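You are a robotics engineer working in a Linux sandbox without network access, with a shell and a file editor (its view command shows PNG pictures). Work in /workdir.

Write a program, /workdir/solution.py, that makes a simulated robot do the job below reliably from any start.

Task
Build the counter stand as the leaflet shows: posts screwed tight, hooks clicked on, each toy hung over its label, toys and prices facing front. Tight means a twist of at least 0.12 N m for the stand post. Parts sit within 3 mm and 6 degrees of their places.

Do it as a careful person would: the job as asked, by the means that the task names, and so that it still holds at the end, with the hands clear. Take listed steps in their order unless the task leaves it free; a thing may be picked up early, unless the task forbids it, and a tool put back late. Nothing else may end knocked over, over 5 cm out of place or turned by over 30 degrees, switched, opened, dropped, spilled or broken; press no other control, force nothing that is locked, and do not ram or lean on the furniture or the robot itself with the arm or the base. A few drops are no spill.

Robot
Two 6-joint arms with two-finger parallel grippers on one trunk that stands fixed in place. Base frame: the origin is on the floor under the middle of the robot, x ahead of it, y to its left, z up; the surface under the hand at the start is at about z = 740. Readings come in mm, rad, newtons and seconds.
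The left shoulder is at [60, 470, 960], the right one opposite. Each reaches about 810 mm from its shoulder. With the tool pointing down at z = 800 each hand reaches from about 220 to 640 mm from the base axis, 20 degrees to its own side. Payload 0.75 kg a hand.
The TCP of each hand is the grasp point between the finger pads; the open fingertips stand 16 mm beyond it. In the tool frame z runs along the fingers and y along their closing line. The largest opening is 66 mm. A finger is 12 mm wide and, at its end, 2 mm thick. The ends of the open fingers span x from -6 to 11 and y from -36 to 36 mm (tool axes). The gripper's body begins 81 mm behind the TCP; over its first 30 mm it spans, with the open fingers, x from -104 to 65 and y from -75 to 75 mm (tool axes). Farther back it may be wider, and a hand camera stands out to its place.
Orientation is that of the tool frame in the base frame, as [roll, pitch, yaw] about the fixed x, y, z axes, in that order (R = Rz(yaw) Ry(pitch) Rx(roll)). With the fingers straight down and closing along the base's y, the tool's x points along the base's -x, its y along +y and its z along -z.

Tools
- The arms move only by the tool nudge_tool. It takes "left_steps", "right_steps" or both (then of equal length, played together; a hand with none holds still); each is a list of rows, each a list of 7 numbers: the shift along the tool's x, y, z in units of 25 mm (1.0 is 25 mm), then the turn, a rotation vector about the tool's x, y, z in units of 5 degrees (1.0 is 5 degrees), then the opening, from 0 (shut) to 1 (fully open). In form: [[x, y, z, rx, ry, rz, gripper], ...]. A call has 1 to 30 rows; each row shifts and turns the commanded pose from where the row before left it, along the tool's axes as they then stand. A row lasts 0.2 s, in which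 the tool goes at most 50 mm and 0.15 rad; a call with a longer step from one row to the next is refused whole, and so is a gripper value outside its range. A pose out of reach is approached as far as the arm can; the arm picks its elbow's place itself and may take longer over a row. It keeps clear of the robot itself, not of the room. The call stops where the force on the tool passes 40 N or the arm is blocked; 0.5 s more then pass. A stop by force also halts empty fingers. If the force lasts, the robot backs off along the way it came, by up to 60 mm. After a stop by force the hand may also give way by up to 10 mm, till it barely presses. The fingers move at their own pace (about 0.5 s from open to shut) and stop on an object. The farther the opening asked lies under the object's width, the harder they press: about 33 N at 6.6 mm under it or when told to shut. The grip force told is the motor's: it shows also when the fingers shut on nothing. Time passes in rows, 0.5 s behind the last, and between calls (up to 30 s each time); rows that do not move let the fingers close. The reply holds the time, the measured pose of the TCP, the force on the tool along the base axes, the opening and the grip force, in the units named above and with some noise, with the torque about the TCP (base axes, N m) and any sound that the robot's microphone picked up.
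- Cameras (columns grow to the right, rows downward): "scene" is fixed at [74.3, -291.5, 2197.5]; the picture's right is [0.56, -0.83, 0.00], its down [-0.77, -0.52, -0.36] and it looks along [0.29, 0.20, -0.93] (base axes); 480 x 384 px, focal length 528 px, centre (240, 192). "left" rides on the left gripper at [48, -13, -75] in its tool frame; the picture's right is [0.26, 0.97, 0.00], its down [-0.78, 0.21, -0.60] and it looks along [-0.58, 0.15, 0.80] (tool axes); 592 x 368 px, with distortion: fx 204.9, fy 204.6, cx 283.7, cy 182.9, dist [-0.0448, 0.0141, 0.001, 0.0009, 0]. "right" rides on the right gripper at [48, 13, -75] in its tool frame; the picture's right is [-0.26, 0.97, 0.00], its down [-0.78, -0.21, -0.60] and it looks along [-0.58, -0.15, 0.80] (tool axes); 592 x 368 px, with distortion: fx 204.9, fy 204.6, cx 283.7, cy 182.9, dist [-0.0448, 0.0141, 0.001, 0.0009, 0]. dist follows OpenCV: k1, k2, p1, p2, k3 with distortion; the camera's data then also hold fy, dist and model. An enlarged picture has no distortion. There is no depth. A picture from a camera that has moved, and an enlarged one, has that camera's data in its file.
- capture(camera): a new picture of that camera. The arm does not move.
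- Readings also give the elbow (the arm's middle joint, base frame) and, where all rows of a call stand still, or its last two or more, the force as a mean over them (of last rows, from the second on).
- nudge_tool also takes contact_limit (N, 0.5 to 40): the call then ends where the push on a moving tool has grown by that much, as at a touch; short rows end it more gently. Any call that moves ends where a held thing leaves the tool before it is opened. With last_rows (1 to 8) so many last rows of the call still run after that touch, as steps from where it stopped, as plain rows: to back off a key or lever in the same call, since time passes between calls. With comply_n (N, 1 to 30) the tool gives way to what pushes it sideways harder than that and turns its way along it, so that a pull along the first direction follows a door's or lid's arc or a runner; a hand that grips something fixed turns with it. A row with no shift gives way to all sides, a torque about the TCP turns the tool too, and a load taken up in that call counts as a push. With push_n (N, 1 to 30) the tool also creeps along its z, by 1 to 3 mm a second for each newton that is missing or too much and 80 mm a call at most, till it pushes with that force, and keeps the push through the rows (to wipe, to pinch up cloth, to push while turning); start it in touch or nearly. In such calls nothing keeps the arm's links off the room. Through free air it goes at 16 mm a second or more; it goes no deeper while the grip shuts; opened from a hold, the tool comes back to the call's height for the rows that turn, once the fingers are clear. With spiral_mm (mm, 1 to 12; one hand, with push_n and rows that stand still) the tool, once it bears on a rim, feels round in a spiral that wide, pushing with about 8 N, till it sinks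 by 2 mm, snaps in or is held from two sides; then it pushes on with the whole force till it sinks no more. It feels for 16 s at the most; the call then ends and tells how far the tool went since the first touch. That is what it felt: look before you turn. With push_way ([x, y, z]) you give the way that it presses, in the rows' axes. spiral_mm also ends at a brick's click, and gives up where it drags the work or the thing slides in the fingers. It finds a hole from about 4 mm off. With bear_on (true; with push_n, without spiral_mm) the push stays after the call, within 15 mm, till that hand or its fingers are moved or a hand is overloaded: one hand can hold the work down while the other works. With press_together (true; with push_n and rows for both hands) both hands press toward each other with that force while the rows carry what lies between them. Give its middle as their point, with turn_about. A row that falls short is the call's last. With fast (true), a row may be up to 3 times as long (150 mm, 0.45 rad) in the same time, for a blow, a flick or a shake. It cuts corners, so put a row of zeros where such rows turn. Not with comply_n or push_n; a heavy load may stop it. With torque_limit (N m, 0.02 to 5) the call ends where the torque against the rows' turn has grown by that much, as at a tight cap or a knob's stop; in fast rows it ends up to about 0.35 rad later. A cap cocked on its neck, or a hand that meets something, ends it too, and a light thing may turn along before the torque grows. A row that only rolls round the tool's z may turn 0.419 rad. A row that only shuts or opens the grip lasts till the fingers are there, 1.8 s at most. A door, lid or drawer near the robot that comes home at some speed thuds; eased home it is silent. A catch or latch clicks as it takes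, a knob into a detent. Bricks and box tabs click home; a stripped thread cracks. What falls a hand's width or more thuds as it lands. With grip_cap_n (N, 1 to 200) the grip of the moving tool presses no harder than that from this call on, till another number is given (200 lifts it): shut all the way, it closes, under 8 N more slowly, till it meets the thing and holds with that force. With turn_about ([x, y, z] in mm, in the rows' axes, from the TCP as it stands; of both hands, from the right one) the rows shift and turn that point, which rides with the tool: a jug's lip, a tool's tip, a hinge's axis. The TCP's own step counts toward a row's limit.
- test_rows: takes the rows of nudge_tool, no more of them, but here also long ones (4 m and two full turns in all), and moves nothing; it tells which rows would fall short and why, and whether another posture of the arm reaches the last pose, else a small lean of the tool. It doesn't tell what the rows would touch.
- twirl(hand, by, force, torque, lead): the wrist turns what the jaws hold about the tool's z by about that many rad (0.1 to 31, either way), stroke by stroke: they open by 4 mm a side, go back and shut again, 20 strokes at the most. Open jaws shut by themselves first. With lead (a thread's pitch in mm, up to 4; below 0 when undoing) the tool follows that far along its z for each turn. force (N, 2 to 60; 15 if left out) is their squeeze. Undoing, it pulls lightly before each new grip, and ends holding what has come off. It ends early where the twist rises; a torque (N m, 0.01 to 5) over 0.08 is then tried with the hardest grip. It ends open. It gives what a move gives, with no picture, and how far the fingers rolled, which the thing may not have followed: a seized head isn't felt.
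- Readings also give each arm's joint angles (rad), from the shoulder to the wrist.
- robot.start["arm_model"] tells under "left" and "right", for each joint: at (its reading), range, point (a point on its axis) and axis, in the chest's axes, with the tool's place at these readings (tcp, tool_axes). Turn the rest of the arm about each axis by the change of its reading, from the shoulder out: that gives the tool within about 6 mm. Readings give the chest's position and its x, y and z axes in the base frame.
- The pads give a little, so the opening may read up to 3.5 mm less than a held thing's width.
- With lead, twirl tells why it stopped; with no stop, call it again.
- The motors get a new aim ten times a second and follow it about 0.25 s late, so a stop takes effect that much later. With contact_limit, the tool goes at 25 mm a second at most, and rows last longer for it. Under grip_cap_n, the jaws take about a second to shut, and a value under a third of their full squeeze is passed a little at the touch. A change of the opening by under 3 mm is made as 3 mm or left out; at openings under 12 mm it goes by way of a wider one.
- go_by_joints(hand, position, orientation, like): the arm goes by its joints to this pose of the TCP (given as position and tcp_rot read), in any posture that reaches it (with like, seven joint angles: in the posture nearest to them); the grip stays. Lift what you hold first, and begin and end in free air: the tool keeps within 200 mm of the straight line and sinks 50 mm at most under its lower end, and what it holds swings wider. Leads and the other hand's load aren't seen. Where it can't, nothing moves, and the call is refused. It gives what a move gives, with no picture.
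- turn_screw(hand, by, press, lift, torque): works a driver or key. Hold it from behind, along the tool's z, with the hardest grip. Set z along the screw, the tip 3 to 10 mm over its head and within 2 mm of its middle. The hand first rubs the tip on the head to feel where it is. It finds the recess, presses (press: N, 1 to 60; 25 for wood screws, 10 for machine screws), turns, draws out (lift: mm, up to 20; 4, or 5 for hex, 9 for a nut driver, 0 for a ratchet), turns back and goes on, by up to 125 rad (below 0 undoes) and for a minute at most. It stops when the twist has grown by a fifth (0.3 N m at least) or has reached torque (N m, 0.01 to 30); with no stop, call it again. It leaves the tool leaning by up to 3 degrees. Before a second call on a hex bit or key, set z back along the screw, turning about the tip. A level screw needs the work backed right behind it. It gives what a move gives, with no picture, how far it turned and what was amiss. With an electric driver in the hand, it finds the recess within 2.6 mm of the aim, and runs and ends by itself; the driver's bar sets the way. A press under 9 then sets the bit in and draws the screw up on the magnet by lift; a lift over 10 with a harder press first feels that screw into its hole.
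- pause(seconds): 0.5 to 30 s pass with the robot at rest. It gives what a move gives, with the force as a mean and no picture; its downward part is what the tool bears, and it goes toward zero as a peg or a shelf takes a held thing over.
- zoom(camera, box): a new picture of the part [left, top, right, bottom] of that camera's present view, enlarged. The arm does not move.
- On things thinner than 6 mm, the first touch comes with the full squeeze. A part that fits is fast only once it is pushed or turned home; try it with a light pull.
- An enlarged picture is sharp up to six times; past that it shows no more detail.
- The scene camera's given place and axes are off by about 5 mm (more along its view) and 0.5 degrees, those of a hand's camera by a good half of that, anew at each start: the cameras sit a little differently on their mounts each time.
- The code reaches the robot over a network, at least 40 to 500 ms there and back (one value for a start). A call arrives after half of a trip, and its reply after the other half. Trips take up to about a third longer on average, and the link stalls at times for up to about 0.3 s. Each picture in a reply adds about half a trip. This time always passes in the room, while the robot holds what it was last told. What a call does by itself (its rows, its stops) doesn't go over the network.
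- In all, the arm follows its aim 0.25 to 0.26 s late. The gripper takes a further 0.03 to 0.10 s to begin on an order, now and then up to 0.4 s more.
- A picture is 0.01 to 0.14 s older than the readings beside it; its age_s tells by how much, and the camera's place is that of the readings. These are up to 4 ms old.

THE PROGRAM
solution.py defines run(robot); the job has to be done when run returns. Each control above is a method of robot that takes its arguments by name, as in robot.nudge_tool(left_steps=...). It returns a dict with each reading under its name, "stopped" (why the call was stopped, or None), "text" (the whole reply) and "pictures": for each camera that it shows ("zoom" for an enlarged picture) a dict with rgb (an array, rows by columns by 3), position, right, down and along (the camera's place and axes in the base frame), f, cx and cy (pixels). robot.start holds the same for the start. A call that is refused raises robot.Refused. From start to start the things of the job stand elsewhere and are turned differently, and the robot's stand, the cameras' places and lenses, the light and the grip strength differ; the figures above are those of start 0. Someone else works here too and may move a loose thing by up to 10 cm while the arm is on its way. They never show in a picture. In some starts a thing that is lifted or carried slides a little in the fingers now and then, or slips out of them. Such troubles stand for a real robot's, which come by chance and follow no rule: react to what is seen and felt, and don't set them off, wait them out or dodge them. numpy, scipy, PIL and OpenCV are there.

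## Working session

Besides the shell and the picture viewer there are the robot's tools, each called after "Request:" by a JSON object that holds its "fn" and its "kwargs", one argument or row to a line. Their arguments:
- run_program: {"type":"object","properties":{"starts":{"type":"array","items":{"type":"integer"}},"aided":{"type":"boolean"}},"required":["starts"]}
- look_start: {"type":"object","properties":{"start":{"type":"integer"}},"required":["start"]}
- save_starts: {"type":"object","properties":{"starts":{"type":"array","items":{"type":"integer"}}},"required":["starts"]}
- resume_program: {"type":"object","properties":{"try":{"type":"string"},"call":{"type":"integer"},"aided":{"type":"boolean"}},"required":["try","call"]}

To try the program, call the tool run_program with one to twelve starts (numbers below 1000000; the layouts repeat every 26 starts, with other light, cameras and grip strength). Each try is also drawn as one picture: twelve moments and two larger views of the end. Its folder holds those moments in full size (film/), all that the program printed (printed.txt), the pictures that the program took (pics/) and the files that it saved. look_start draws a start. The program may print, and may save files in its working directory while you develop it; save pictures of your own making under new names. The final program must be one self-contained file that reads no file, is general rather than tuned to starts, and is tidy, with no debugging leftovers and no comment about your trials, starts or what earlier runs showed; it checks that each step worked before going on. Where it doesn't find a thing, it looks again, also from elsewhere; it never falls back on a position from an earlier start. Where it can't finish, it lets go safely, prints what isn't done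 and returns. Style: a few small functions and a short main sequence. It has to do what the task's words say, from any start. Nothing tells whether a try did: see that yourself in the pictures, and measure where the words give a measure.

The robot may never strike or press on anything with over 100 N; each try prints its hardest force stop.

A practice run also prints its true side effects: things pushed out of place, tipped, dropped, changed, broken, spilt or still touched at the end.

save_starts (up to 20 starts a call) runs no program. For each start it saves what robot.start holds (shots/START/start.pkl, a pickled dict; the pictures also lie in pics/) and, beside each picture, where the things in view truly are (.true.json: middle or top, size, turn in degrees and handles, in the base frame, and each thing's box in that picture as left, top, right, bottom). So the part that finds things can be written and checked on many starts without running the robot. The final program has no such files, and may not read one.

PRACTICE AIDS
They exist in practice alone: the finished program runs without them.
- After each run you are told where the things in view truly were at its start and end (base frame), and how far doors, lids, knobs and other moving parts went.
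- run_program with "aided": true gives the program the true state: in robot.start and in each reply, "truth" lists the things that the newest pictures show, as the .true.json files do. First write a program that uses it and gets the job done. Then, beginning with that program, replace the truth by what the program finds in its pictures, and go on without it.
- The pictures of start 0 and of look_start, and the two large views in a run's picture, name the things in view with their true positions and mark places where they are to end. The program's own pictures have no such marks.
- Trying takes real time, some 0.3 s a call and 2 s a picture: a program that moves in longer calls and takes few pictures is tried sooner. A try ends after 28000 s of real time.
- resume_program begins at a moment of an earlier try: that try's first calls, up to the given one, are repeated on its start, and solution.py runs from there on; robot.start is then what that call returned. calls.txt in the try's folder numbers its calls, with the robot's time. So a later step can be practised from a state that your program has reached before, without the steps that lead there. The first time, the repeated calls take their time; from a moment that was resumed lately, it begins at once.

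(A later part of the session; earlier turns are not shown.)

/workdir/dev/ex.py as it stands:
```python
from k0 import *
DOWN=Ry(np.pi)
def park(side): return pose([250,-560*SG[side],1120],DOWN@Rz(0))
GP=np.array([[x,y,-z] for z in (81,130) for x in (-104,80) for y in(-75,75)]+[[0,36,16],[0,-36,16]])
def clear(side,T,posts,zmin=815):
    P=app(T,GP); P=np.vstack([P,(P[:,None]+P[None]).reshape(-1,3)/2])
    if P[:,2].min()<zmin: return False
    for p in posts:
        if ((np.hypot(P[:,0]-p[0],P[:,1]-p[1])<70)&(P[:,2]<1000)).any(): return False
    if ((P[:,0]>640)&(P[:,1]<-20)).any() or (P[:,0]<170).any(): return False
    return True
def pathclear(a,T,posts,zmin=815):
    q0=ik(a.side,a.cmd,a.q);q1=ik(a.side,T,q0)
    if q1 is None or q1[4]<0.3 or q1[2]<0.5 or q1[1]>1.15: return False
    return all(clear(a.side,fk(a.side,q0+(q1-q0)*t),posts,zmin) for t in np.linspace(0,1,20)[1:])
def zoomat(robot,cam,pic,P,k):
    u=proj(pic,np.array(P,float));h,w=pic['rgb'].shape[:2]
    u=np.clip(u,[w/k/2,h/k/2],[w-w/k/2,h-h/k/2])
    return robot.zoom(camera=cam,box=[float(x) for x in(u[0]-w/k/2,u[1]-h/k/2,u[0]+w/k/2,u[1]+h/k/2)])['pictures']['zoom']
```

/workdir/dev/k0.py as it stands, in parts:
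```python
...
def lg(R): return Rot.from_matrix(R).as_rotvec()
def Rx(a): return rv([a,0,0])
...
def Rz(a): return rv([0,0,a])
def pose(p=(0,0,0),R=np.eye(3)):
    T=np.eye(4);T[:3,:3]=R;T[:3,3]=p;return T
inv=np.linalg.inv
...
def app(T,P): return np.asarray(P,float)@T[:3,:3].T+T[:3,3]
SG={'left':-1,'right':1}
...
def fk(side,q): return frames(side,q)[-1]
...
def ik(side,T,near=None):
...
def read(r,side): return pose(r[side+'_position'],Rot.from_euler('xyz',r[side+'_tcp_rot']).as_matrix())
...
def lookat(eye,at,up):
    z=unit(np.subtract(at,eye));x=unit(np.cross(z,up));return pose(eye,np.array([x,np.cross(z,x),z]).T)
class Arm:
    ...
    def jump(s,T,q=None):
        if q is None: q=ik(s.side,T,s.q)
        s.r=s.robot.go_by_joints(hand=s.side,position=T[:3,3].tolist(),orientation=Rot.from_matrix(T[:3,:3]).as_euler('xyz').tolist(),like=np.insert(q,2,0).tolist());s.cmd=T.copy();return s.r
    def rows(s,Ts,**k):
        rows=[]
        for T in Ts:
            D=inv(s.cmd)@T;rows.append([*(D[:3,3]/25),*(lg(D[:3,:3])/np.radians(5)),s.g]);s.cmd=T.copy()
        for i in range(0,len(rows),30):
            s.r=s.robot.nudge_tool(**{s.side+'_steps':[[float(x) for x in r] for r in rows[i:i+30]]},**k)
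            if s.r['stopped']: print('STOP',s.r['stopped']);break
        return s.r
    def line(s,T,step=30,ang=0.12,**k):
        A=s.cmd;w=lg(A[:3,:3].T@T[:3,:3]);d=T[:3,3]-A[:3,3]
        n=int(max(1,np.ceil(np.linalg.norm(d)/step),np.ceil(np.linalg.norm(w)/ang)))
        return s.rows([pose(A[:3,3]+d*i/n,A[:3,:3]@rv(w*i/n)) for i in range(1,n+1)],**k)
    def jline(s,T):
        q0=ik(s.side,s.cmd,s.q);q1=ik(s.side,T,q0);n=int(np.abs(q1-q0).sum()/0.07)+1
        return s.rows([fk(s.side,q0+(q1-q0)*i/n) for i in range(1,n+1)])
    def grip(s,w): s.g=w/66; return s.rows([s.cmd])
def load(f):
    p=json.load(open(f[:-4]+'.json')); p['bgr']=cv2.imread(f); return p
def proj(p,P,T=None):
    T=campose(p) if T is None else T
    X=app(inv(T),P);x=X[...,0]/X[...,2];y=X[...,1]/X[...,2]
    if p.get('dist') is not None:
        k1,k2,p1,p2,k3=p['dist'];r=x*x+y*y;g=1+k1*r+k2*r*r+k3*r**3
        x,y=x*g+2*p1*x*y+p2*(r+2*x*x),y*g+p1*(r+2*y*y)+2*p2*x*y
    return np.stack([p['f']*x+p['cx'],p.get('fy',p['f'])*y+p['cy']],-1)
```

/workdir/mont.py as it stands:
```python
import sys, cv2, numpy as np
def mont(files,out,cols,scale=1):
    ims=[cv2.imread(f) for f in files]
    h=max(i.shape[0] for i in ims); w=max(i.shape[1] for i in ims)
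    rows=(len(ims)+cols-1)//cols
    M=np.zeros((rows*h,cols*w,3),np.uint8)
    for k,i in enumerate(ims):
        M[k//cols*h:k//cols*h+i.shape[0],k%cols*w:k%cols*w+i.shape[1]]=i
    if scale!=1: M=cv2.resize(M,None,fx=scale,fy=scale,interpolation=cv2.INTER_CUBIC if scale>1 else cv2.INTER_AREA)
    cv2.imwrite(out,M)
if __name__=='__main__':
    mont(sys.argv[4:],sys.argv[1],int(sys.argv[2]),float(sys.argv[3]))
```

View /workdir/tmp/a.png

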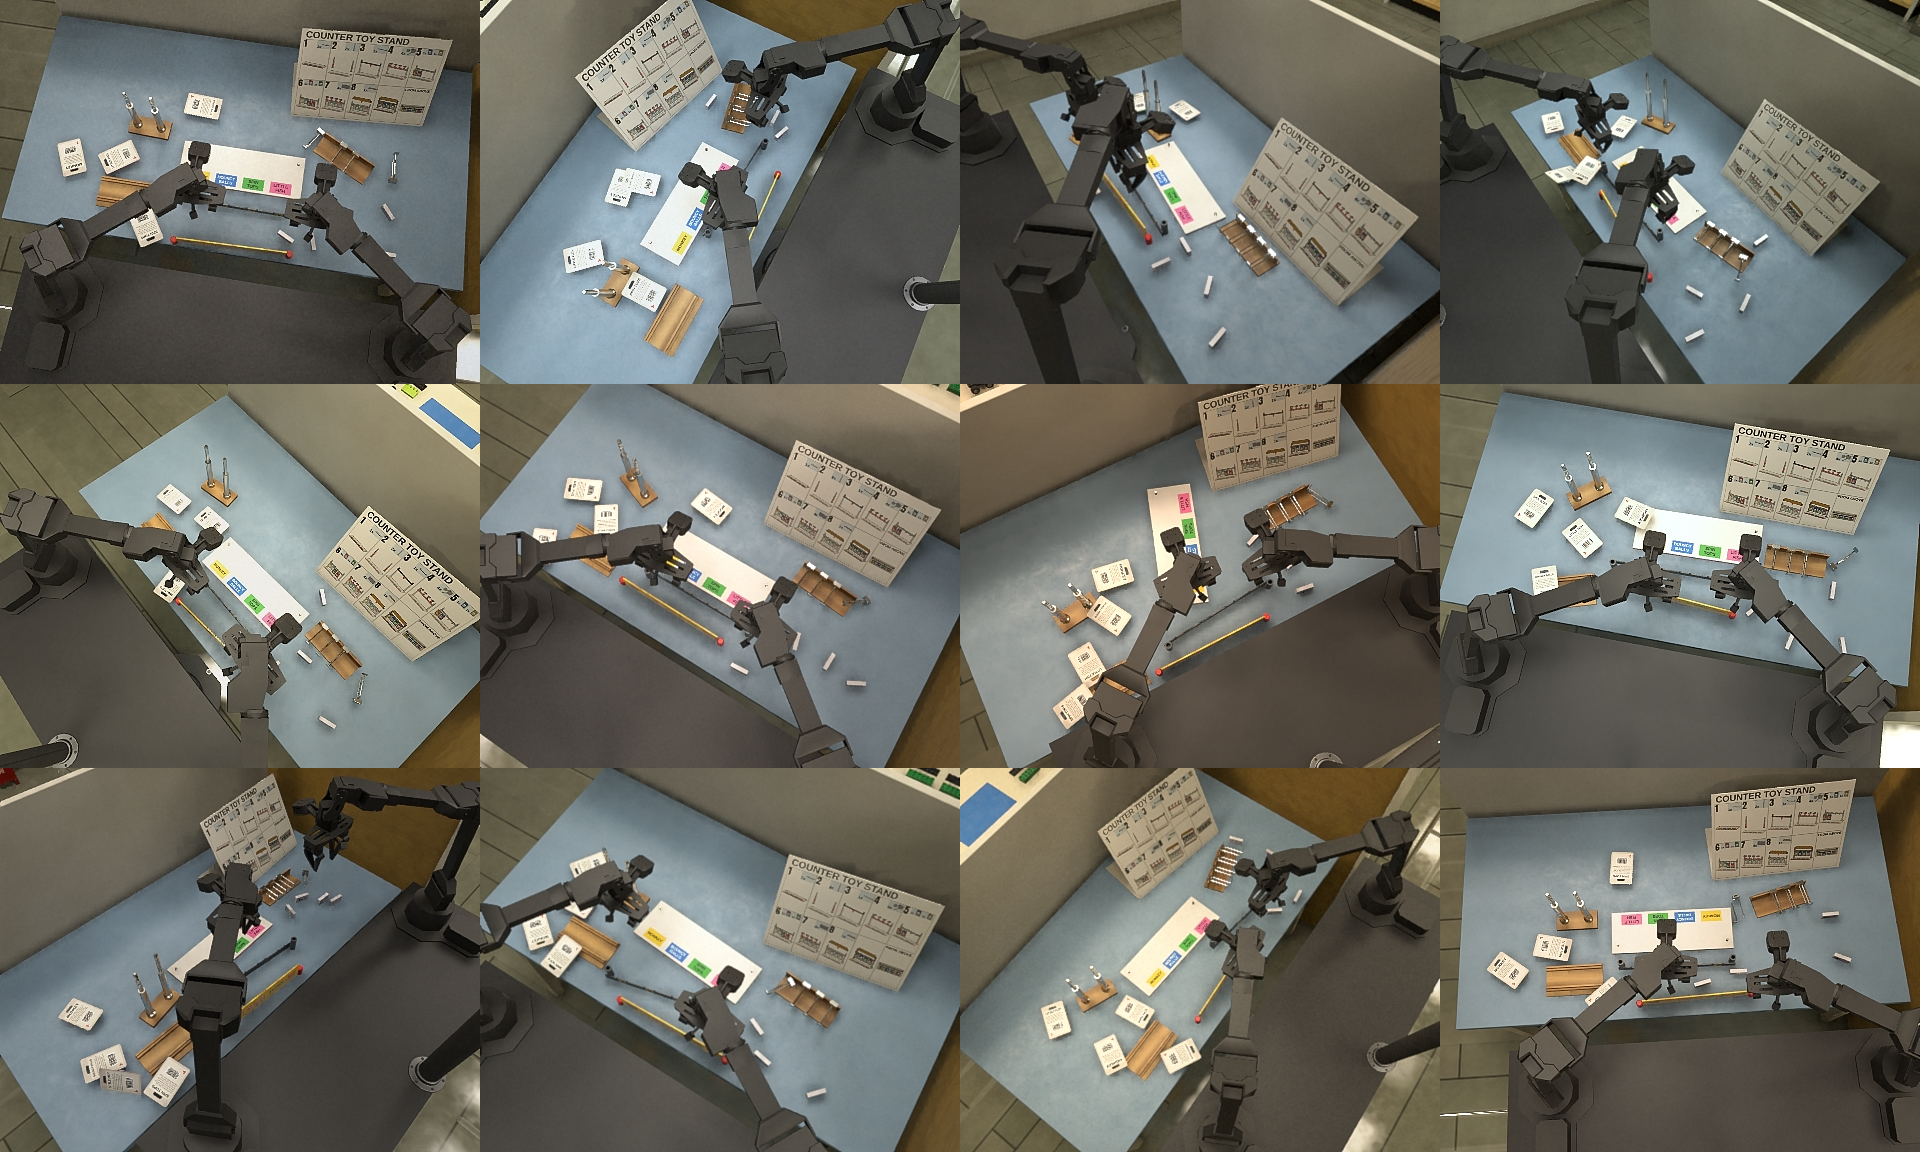

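```bash
cd /workdir; df -h . | tail -1; ls runs/006_start5/pics | head -20; ls runs/006_start5/pics | wc -l; sed -n 10,22p runs/006_start5/calls.txt; python3 - <<'E'
import sys;sys.path.insert(0,'/workdir/dev')
from k0 import *
D=pickle.load(open('runs/006_start5/data.pkl','rb'))
ims=[cv2.resize(p['rgb'],(592,368)) for p in D['scene']]+[D['data'][i]['pic']['rgb'] for i in (0,1,50,51)]
cv2.imwrite('tmp/a.png',np.vstack([np.hstack(ims[:3]),np.hstack(ims[3:])])[:,:,::-1])
E
```

```text
/dev/vda        252G  1.8G   80G   3% /
000_left.json
000_left.png
000_right.json
000_right.png
000_scene.json
000_scene.png
006_scene.json
006_scene.png
007_zoom.json
007_zoom.png
015_left.json
015_left.png
021_left.json
021_left.png
028_left.json
028_left.png
033_left.json
033_left.png
038_left.json
038_left.png
190
10 25.3 s nudge_tool
11 25.4 s capture
12 32.1 s nudge_tool
13 36.9 s nudge_tool
14 38.1 s nudge_tool
15 38.1 s capture
16 44.8 s nudge_tool
17 51.4 s nudge_tool
18 53.6 s nudge_tool
19 54.8 s nudge_tool
20 54.9 s capture
21 61.7 s nudge_tool
22 64.3 s nudge_tool
```

View /workdir/tmp/a.png

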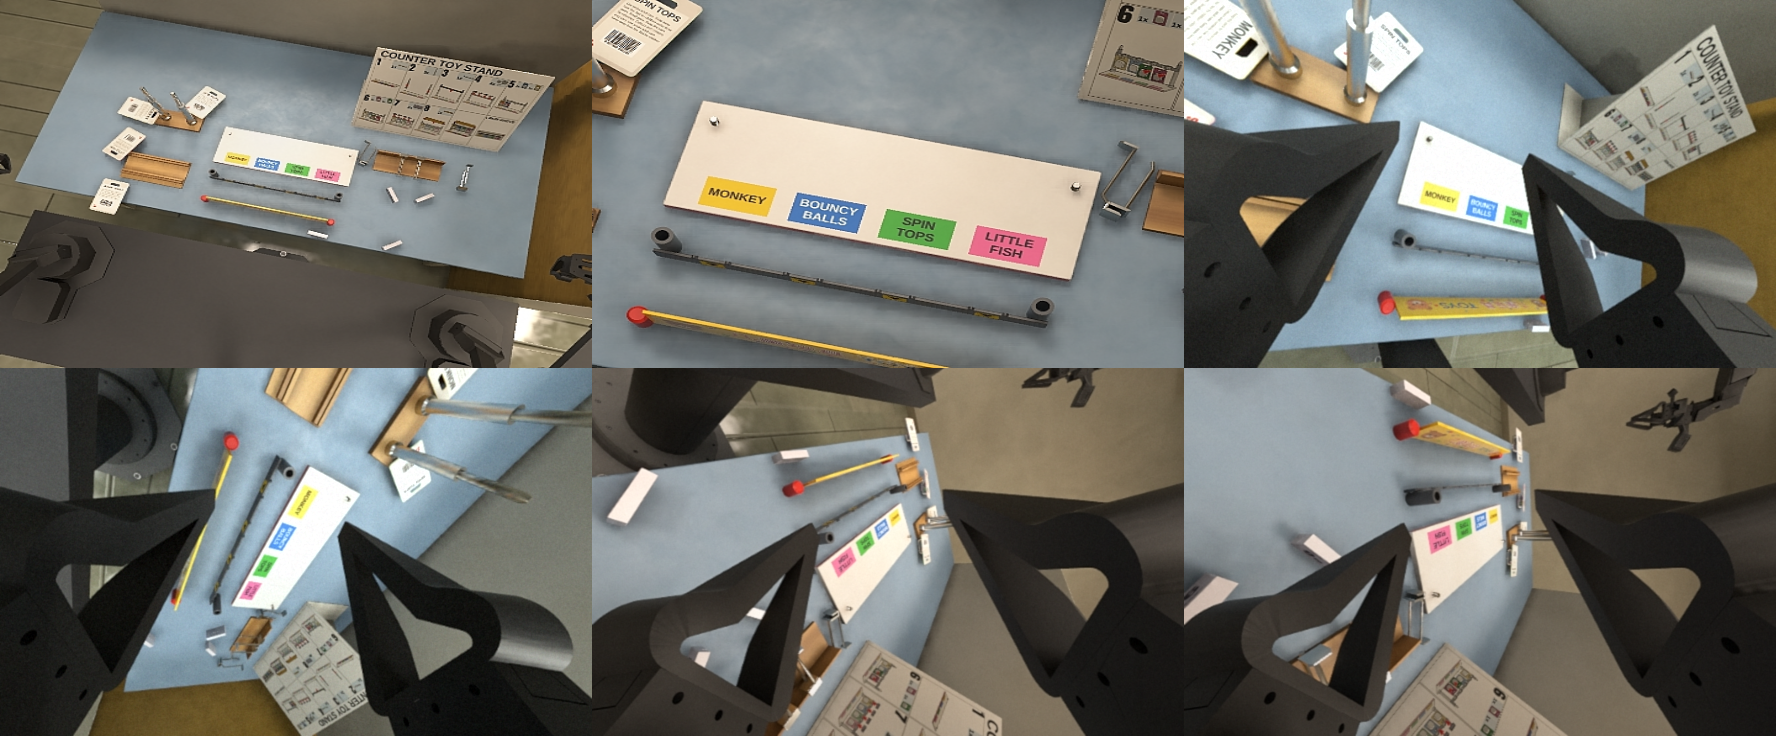

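```bash
cd /workdir; sed -i 's/n=int(np.abs(q1-q0).sum()\/0.07)+1/n=s.count(q0,q1)/' dev/k0.py; python3 - <<'E'
s=open('/workdir/dev/k0.py').read()
s=s.replace("    def grip(s,w)","""    def count(s,q0,q1):
        Ts=[fk(s.side,q0+(q1-q0)*i/20) for i in range(21)];D=[inv(a)@b for a,b in zip(Ts,Ts[1:])]
        return int(20*max(max(np.linalg.norm(d[:3,3])/42,np.linalg.norm(lg(d[:3,:3]))/0.135) for d in D))+1
    def grip(s,w)""")
open('/workdir/dev/k0.py','w').write(s)
E
cat > solution.py <<'E'
import sys;sys.path.insert(0,'/workdir/dev')
from ex import *
def run(robot):
    rng=np.random.default_rng(0);data=[]
    tr=robot.start['truth'];posts=[t['centre'] for t in tr if t['name']=='stand post']
    A={s:Arm(robot,s) for s in SG}
    for s,a in A.items(): a.line(pose(a.T[:3,3]+[0,0,60],DOWN));a.jump(park(s))
    def view(name,s,at,az,el,dist,ks,zmin=775):
        a=A[s];best=None
        for i in range(1500):
            e=rng.normal(size=3)*[1,0.7,1]*i/40;A_,E_=np.radians([az+e[0],el+e[1]])
            eye=np.array(at)+(dist+abs(e[2]))*np.array([np.cos(A_)*np.cos(E_),np.sin(A_)*np.cos(E_),np.sin(E_)])
            T=lookat(eye,at,[0,0,-1])@pose(R=Rz(rng.uniform(-3.14,3.14))@Rx(-rng.uniform(0.15,0.4)))@inv(a.mount)
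            q=ik(s,T,a.q)
            if q is None or q[4]<0.3 or q[2]<0.5 or q[1]>1.15 or abs(q[5])>2.8 or not clear(s,T,posts,zmin): continue
            U=T.copy();U[2,3]=max(U[2,3],880)
            if ik(s,U) is None: continue
            best=T;break
        if best is None: print('no view',name);return
        if a.cmd[2,3]<880:
            V=a.cmd.copy();V[2,3]=880;a.line(V)
        if not pathclear(a,U,posts,zmin): a.jline(pose([300,-SG[s]*250,1100],DOWN))
        a.jline(U);a.line(T);a.rows([a.cmd]*5)
        p=robot.capture(camera=s)['pictures'][s]
        z=[zoomat(robot,s,p,at,k) for k in ks]
        data.append(dict(name=name,side=s,r=a.r,pic=p,zoom=z))
        for i,x in enumerate(z): cv2.imwrite(f'{name}_{i}.png',x['rgb'][:,:,::-1])
    view('hookside','right',[587,-162,750],180,80,170,[2.5])
    view('hookside2','right',[587,-162,750],140,40,170,[3])
    view('hookrack','right',[556,-290,780],200,25,170,[2.5])
    view('hookrack2','right',[556,-300,780],265,20,170,[3])
    view('hookrack3','right',[556,-290,780],180,80,190,[2])
    view('hook4','right',[560,-442,762],265,20,150,[3])
    view('hook4b','right',[560,-442,762],190,35,150,[3])
    view('price','right',[463,-347,753],220,25,130,[3.5])
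    view('barend','right',[410,-100,765],200,40,150,[2.5],815)
    view('barend2','right',[410,-110,765],270,30,150,[3])
    view('barend3','right',[410,-90,765],220,85,150,[2.5],800)
    view('head','right',[322,-110,770],260,30,150,[2.5])
    view('stud','right',[570,-120,760],200,35,150,[3.5],800)
    a=A['right'];a.line(pose(a.cmd[:3,3]+[0,0,100],a.cmd[:3,:3]));a.jline(park('right'))
    view('posttop','left',[585,337,940],200,15,170,[2],830)
    view('postfoot','left',[585,337,765],200,25,170,[2.5],800)
    view('post','left',[585,375,860],190,25,300,[1.5],830)
    view('card','left',[458,490,760],200,80,170,[2])
    view('card2','left',[269,470,755],90,20,200,[2.5])
    view('card3','left',[458,490,755],90,20,200,[2.5])
    view('rack','left',[370,340,750],270,30,240,[2.5],815)
    view('headback','left',[322,50,770],30,40,260,[1.5],815)
    a=A['left'];a.line(pose(a.cmd[:3,3]+[0,0,100],a.cmd[:3,:3]))
    b=A['right']
    for k,(yaw,w) in enumerate([(0,66),(1.57,66),(1.57,0),(0,0),(-1.57,20)]):
        b.jline(pose([330,-120,1000],DOWN@Rz(yaw)));b.grip(w);b.rows([b.cmd]*3)
        if k==0: view('grip','left',[330,-120,1050],90,5,260,[1])
        r=robot.pause(seconds=0.5);p=robot.capture(camera='left')['pictures']['left']
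        z=[zoomat(robot,'left',p,[330,-120,1080],1.3),zoomat(robot,'left',p,[330,-120,1025],3)]
        own=[robot.capture(camera='right')['pictures']['right'],robot.zoom(camera='right',box=[185,90,383,213])['pictures']['zoom']]
        data.append(dict(name=f'grip{k}',side='left',r=r,pic=p,zoom=z,own=own))
        for i,x in enumerate(z+own): cv2.imwrite(f'grip{k}_{i}.png',x['rgb'][:,:,::-1])
    pickle.dump(dict(data=data,truth=tr),open('data.pkl','wb'))
E
```

```text
(no output)
```

Request:
{"fn": "run_program", "kwargs": {
  "starts": [5],
  "aided": true
}}

```text
start 5: the program ran to its end; ended at 236 s after 184 calls; force stops 0; side effects: none; picture: runs/007_start5/film.png
truly, at the start (base frame, mm): stand base middle [525.0, 50.0, 752.0], turned -90.0 degrees; hook bar middle [410.0, 50.0, 765.0], turned -90.0 degrees; yellow toy card middle [592.0, 489.0, 751.0], turned -10.0 degrees; blue toy card middle [269.0, 470.0, 751.0], turned 88.0 degrees; green toy card middle [666.0, 324.0, 751.0], turned 69.0 degrees; pink toy card middle [458.0, 490.0, 755.0], turned -112.0 degrees; price ticket holder middle [285.0, -294.0, 753.0], turned -50.0 degrees; price ticket holder middle [463.0, -347.0, 753.0], turned -50.0 degrees; price ticket holder middle [454.0, -262.0, 753.0], turned 33.0 degrees; price ticket holder middle [274.0, -98.0, 753.0], turned -94.0 degrees; header sign middle [322.0, 50.0, 770.0], turned -90.0 degrees; stand post middle [585.0, 413.0, 864.0], turned -90.0 degrees; stand post middle [585.0, 337.0, 864.0], turned -90.0 degrees; display hook middle [587.0, -162.0, 750.0], turned 164.0 degrees; display hook middle [556.0, -262.0, 782.0], turned -90.0 degrees; display hook middle [556.0, -308.0, 782.0], turned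 -90.0 degrees
truly, at the end (base frame, mm): stand base middle [525.0, 50.0, 752.0], turned -90.0 degrees; hook bar middle [410.0, 50.0, 765.0], turned -90.0 degrees; yellow toy card middle [592.0, 489.0, 751.0], turned -10.0 degrees; blue toy card middle [269.0, 470.0, 751.0], turned 88.0 degrees; green toy card middle [666.0, 324.0, 751.0], turned 69.0 degrees; pink toy card middle [458.0, 490.0, 755.0], turned -112.0 degrees; price ticket holder middle [285.0, -294.0, 753.0], turned -50.0 degrees; price ticket holder middle [463.0, -347.0, 753.0], turned -50.0 degrees; price ticket holder middle [454.0, -262.0, 753.0], turned 33.0 degrees; price ticket holder middle [274.0, -98.0, 753.0], turned -94.0 degrees; header sign middle [322.0, 50.0, 770.0], turned -90.0 degrees; stand post middle [585.0, 413.0, 864.0], turned -90.0 degrees; stand post middle [585.0, 337.0, 864.0], turned -90.0 degrees; display hook middle [587.0, -162.0, 750.0], turned 164.0 degrees; display hook middle [556.0, -262.0, 782.0], turned -90.0 degrees; display hook middle [556.0, -308.0, 782.0], turned -90.0 degrees
```

```bash
cd /workdir; cd runs/007*; ls *.png; cat printed.txt; python3 ../../mont.py ../../tmp/a.png 3 1.1 hook*.png price*.png stud*.png;  python3 ../../mont.py ../../tmp/b.png 3 1.1 bar*.png head*.png post*.png rack*.png card*.png
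```

```text
barend2_0.png
barend3_0.png
barend_0.png
card2_0.png
card3_0.png
card_0.png
film.png
grip0_0.png
grip0_1.png
grip0_2.png
grip0_3.png
grip1_0.png
grip1_1.png
grip1_2.png
grip1_3.png
grip2_0.png
grip2_1.png
grip2_2.png
grip2_3.png
grip3_0.png
grip3_1.png
grip3_2.png
grip3_3.png
grip4_0.png
grip4_1.png
grip4_2.png
grip4_3.png
grip_0.png
head_0.png
headback_0.png
hook4_0.png
hook4b_0.png
hookrack2_0.png
hookrack3_0.png
hookrack_0.png
hookside2_0.png
hookside_0.png
post_0.png
postfoot_0.png
posttop_0.png
price_0.png
rack_0.png
stud_0.png
```

View /workdir/tmp/a.png

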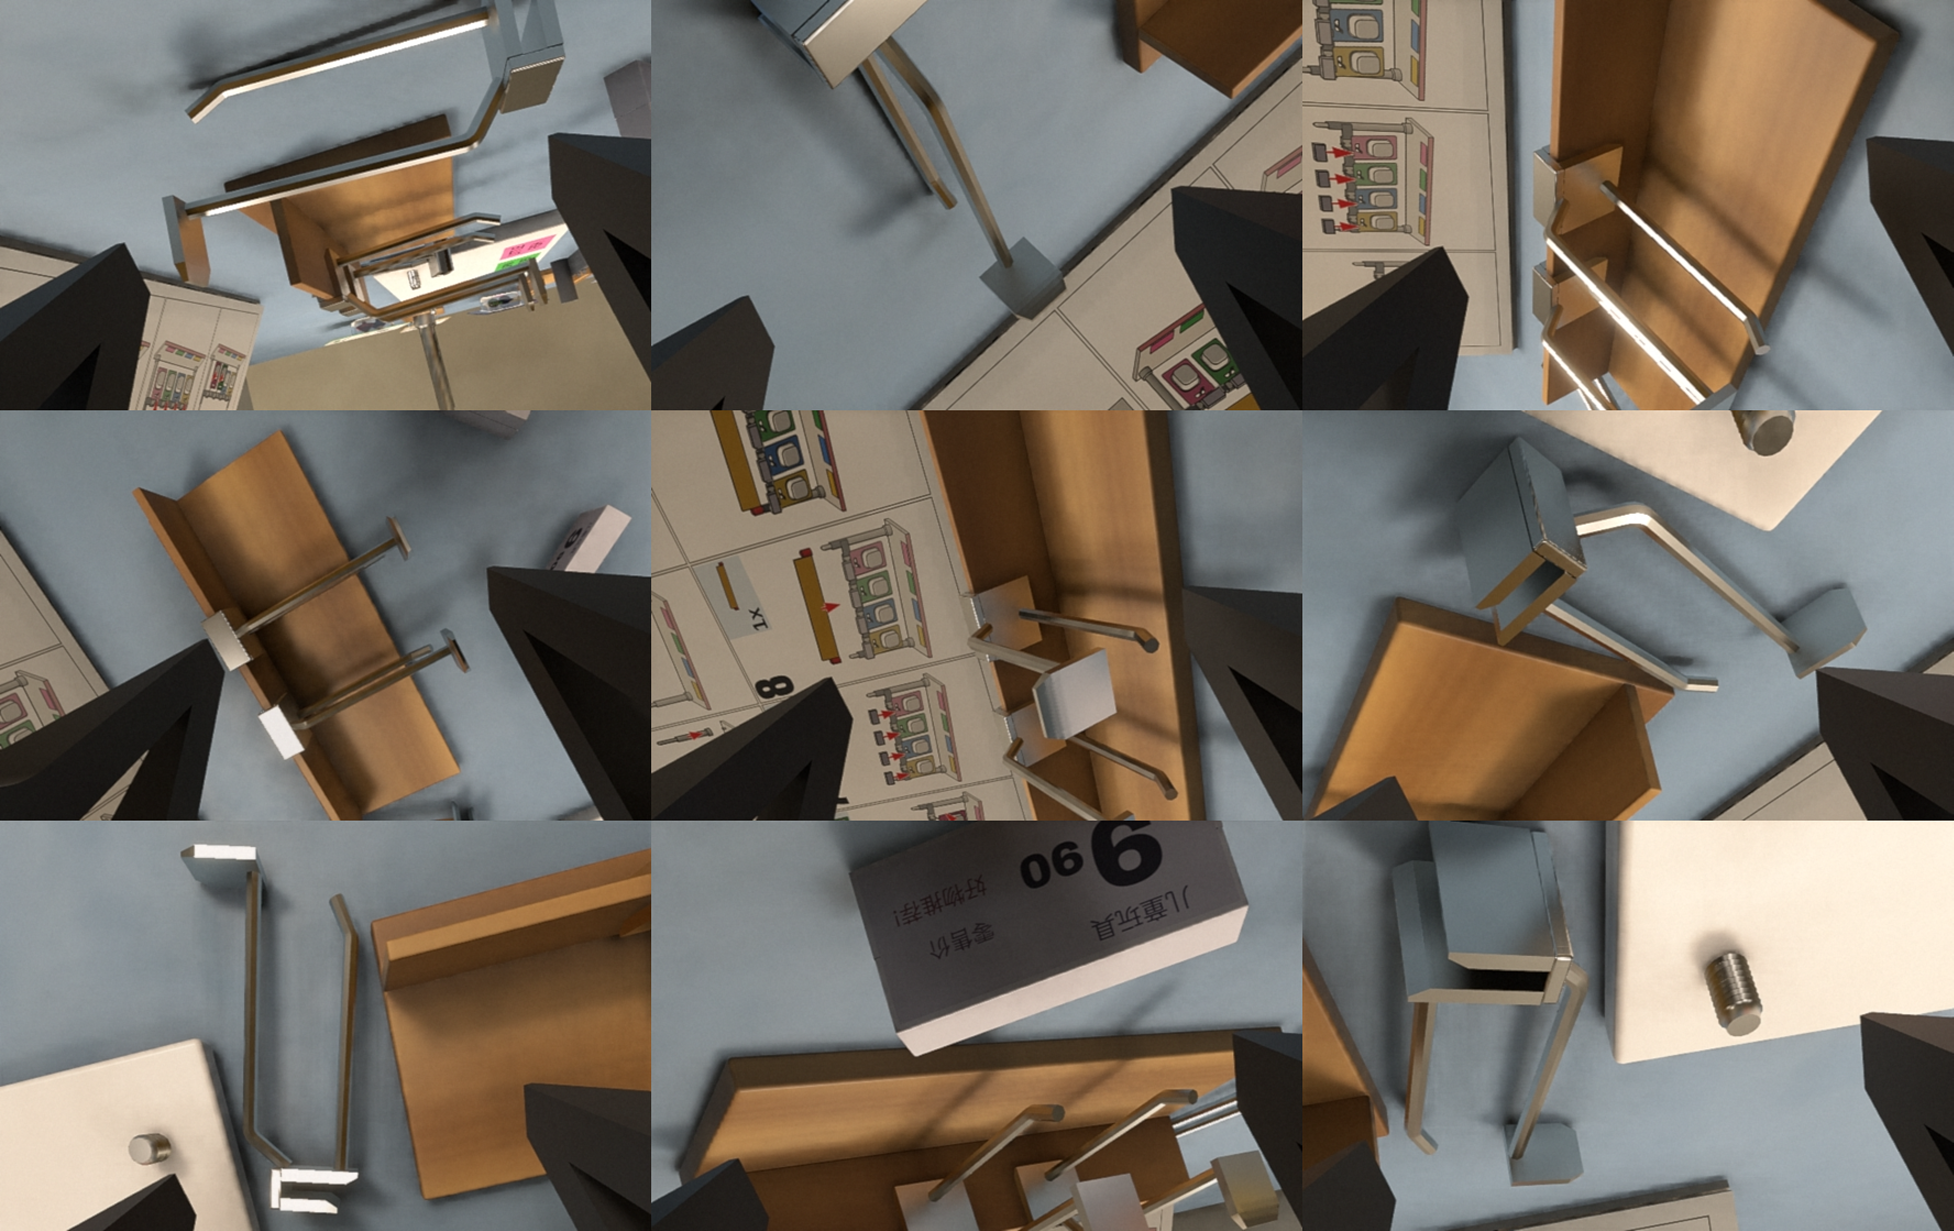

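View /workdir/tmp/b.png

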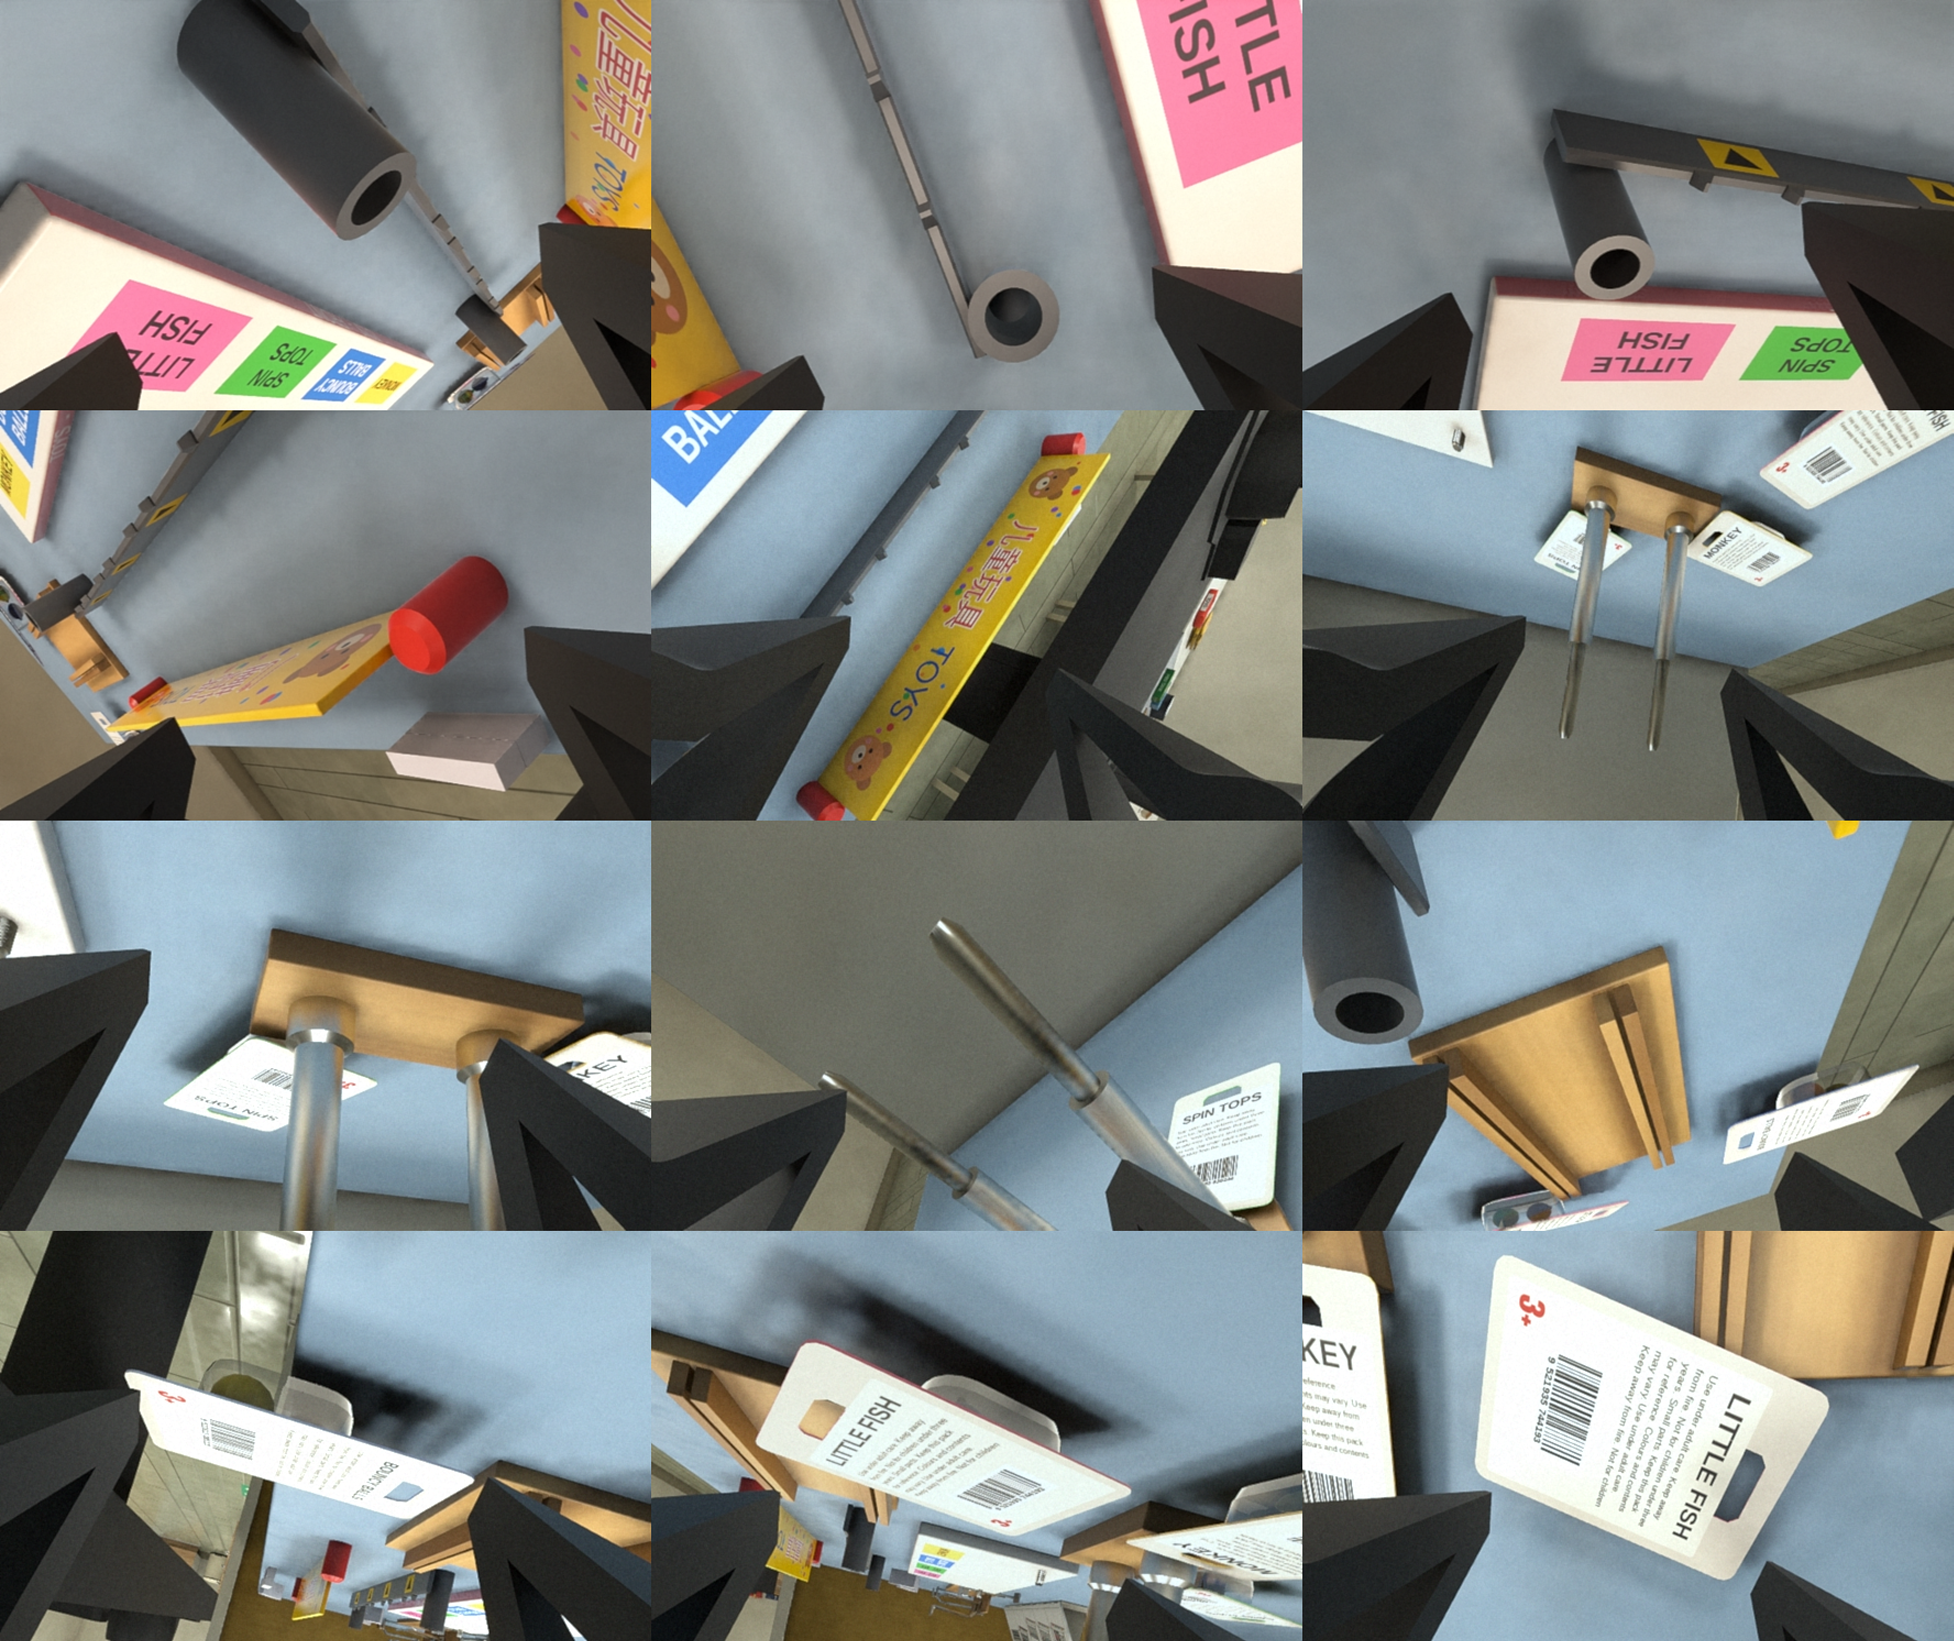

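```bash
cd /workdir/runs/007*; python3 ../../mont.py ../../tmp/a.png 3 1.1 grip{0,1,4}_0.png grip{0,1,2}_1.png grip{0,2,4}_3.png
```

```text
(no output)
```

View /workdir/tmp/a.png

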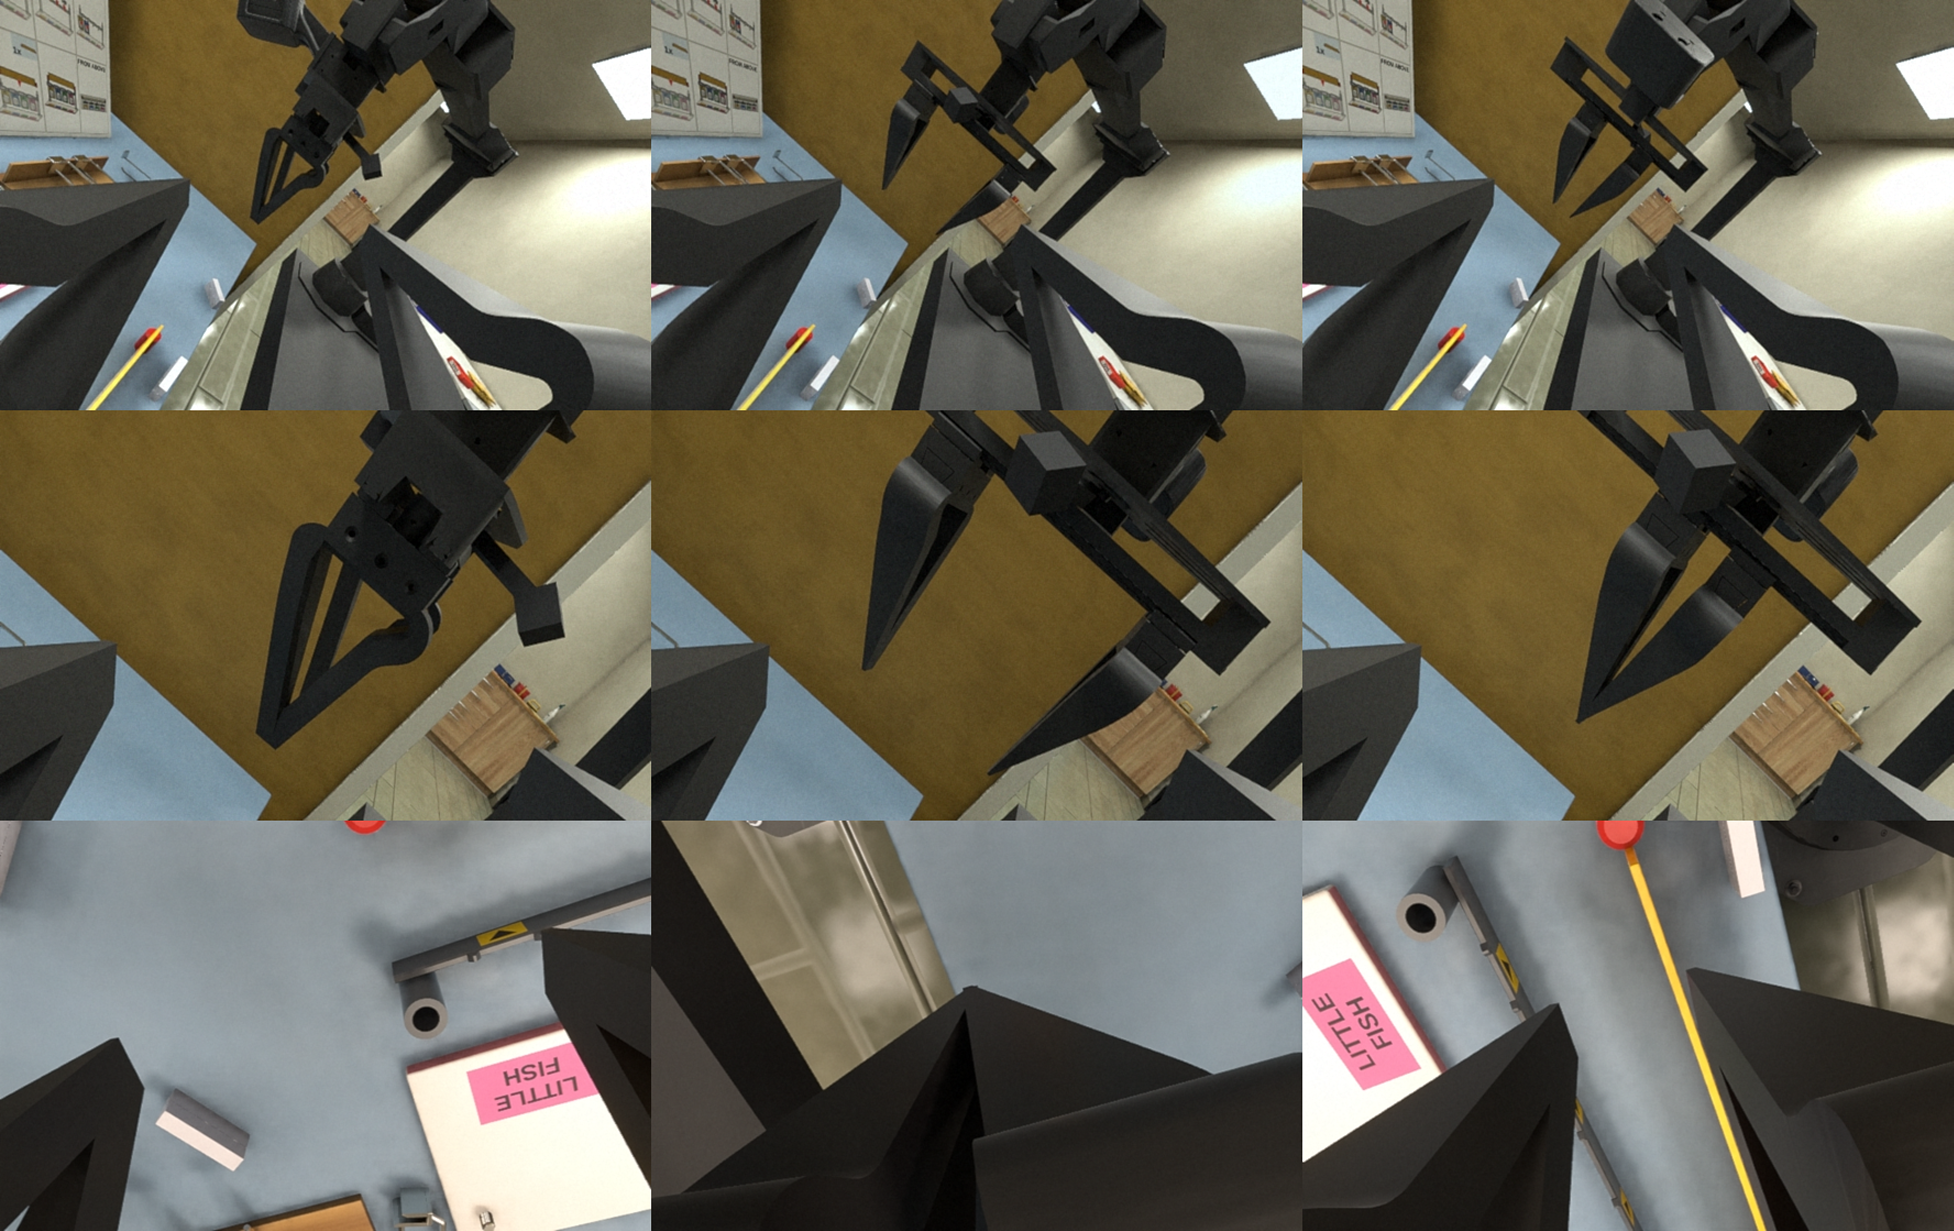

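```bash
cd /workdir
python3 - <<'E'
import sys;sys.path.insert(0,'/workdir/dev')
from k0 import *
np.set_printoptions(precision=2,suppress=True,linewidth=200)
for s in (5,21,31):
    D=pickle.load(open(f'runs/006_start{s}/data.pkl','rb'));p=D['scene'][1];b=D['truth'][0]
    B=pose([*b['centre'][:2],740],Rz(np.radians(b['yaw'])))
    X,Y=np.meshgrid(np.arange(-230,230,.25),np.arange(110,-110,-.25))
    u=proj(p,app(B,np.stack([X,Y,0*X+13],-1))).astype('f4')
    im=cv2.remap(p['rgb'],u[...,0],u[...,1],cv2.INTER_CUBIC)
    h=cv2.cvtColor(im,cv2.COLOR_RGB2HSV)
    m=((h[...,2]>190)|(h[...,1]>100)).astype('u1');m=cv2.morphologyEx(m,cv2.MORPH_OPEN,np.ones((25,25)))
    m0=((h[...,2]>180)&(h[...,1]<60)).astype('u1')
    c=max(cv2.findContours(m0,0,1)[0],key=cv2.contourArea);r=cv2.minAreaRect(c);c0=np.array(r[0])/4;print('board',c0,np.array(r[1])/4,r[2])
    for c in cv2.findContours(((h[...,1]>85)&(h[...,2]>120)).astype('u1'),0,1)[0]:
        if 20000<cv2.contourArea(c)<60000:
            r=cv2.minAreaRect(c);print(np.array(r[0])/4-c0,np.array(r[1])/4,r[2])
print(p['f'],p['cx'],p['cy'],D['scene'][0]['f'])
E
```

```text
board [226.38 115.82] [384.31 135.59] 0.49179720878601074
[127.37  42.93] [36. 66.] 90.0
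[42.25 42.25] [66.22 36.03] 0.36262667179107666
[-43.05  41.56] [65.51 35.27] 0.4696269929409027
[-128.43   40.92] [67.43 37.34] 0.48969557881355286
board [215.13 105.03] [135.57 382.57] 89.69524383544922
[-41.99  42.3 ] [34.87 64.75] 89.70767974853516
[-126.93   42.7 ] [36.38 66.23] 89.59651947021484
[42.94 41.81] [35.26 65.17] 89.59651947021484
[127.81  41.3 ] [35.22 64.93] 89.61023712158203
board [212.02 105.59] [137.13 390.22] 89.85875701904297
[-42.52  42.28] [35.75 66.5 ] 90.0
[-128.77   42.53] [36.25 67.  ] 90.0
[43.73 41.91] [35.5 66. ] 90.0
[129.85  41.53] [35.25 65.75] 90.0
1292.4 286.5 164.4 430.8
```

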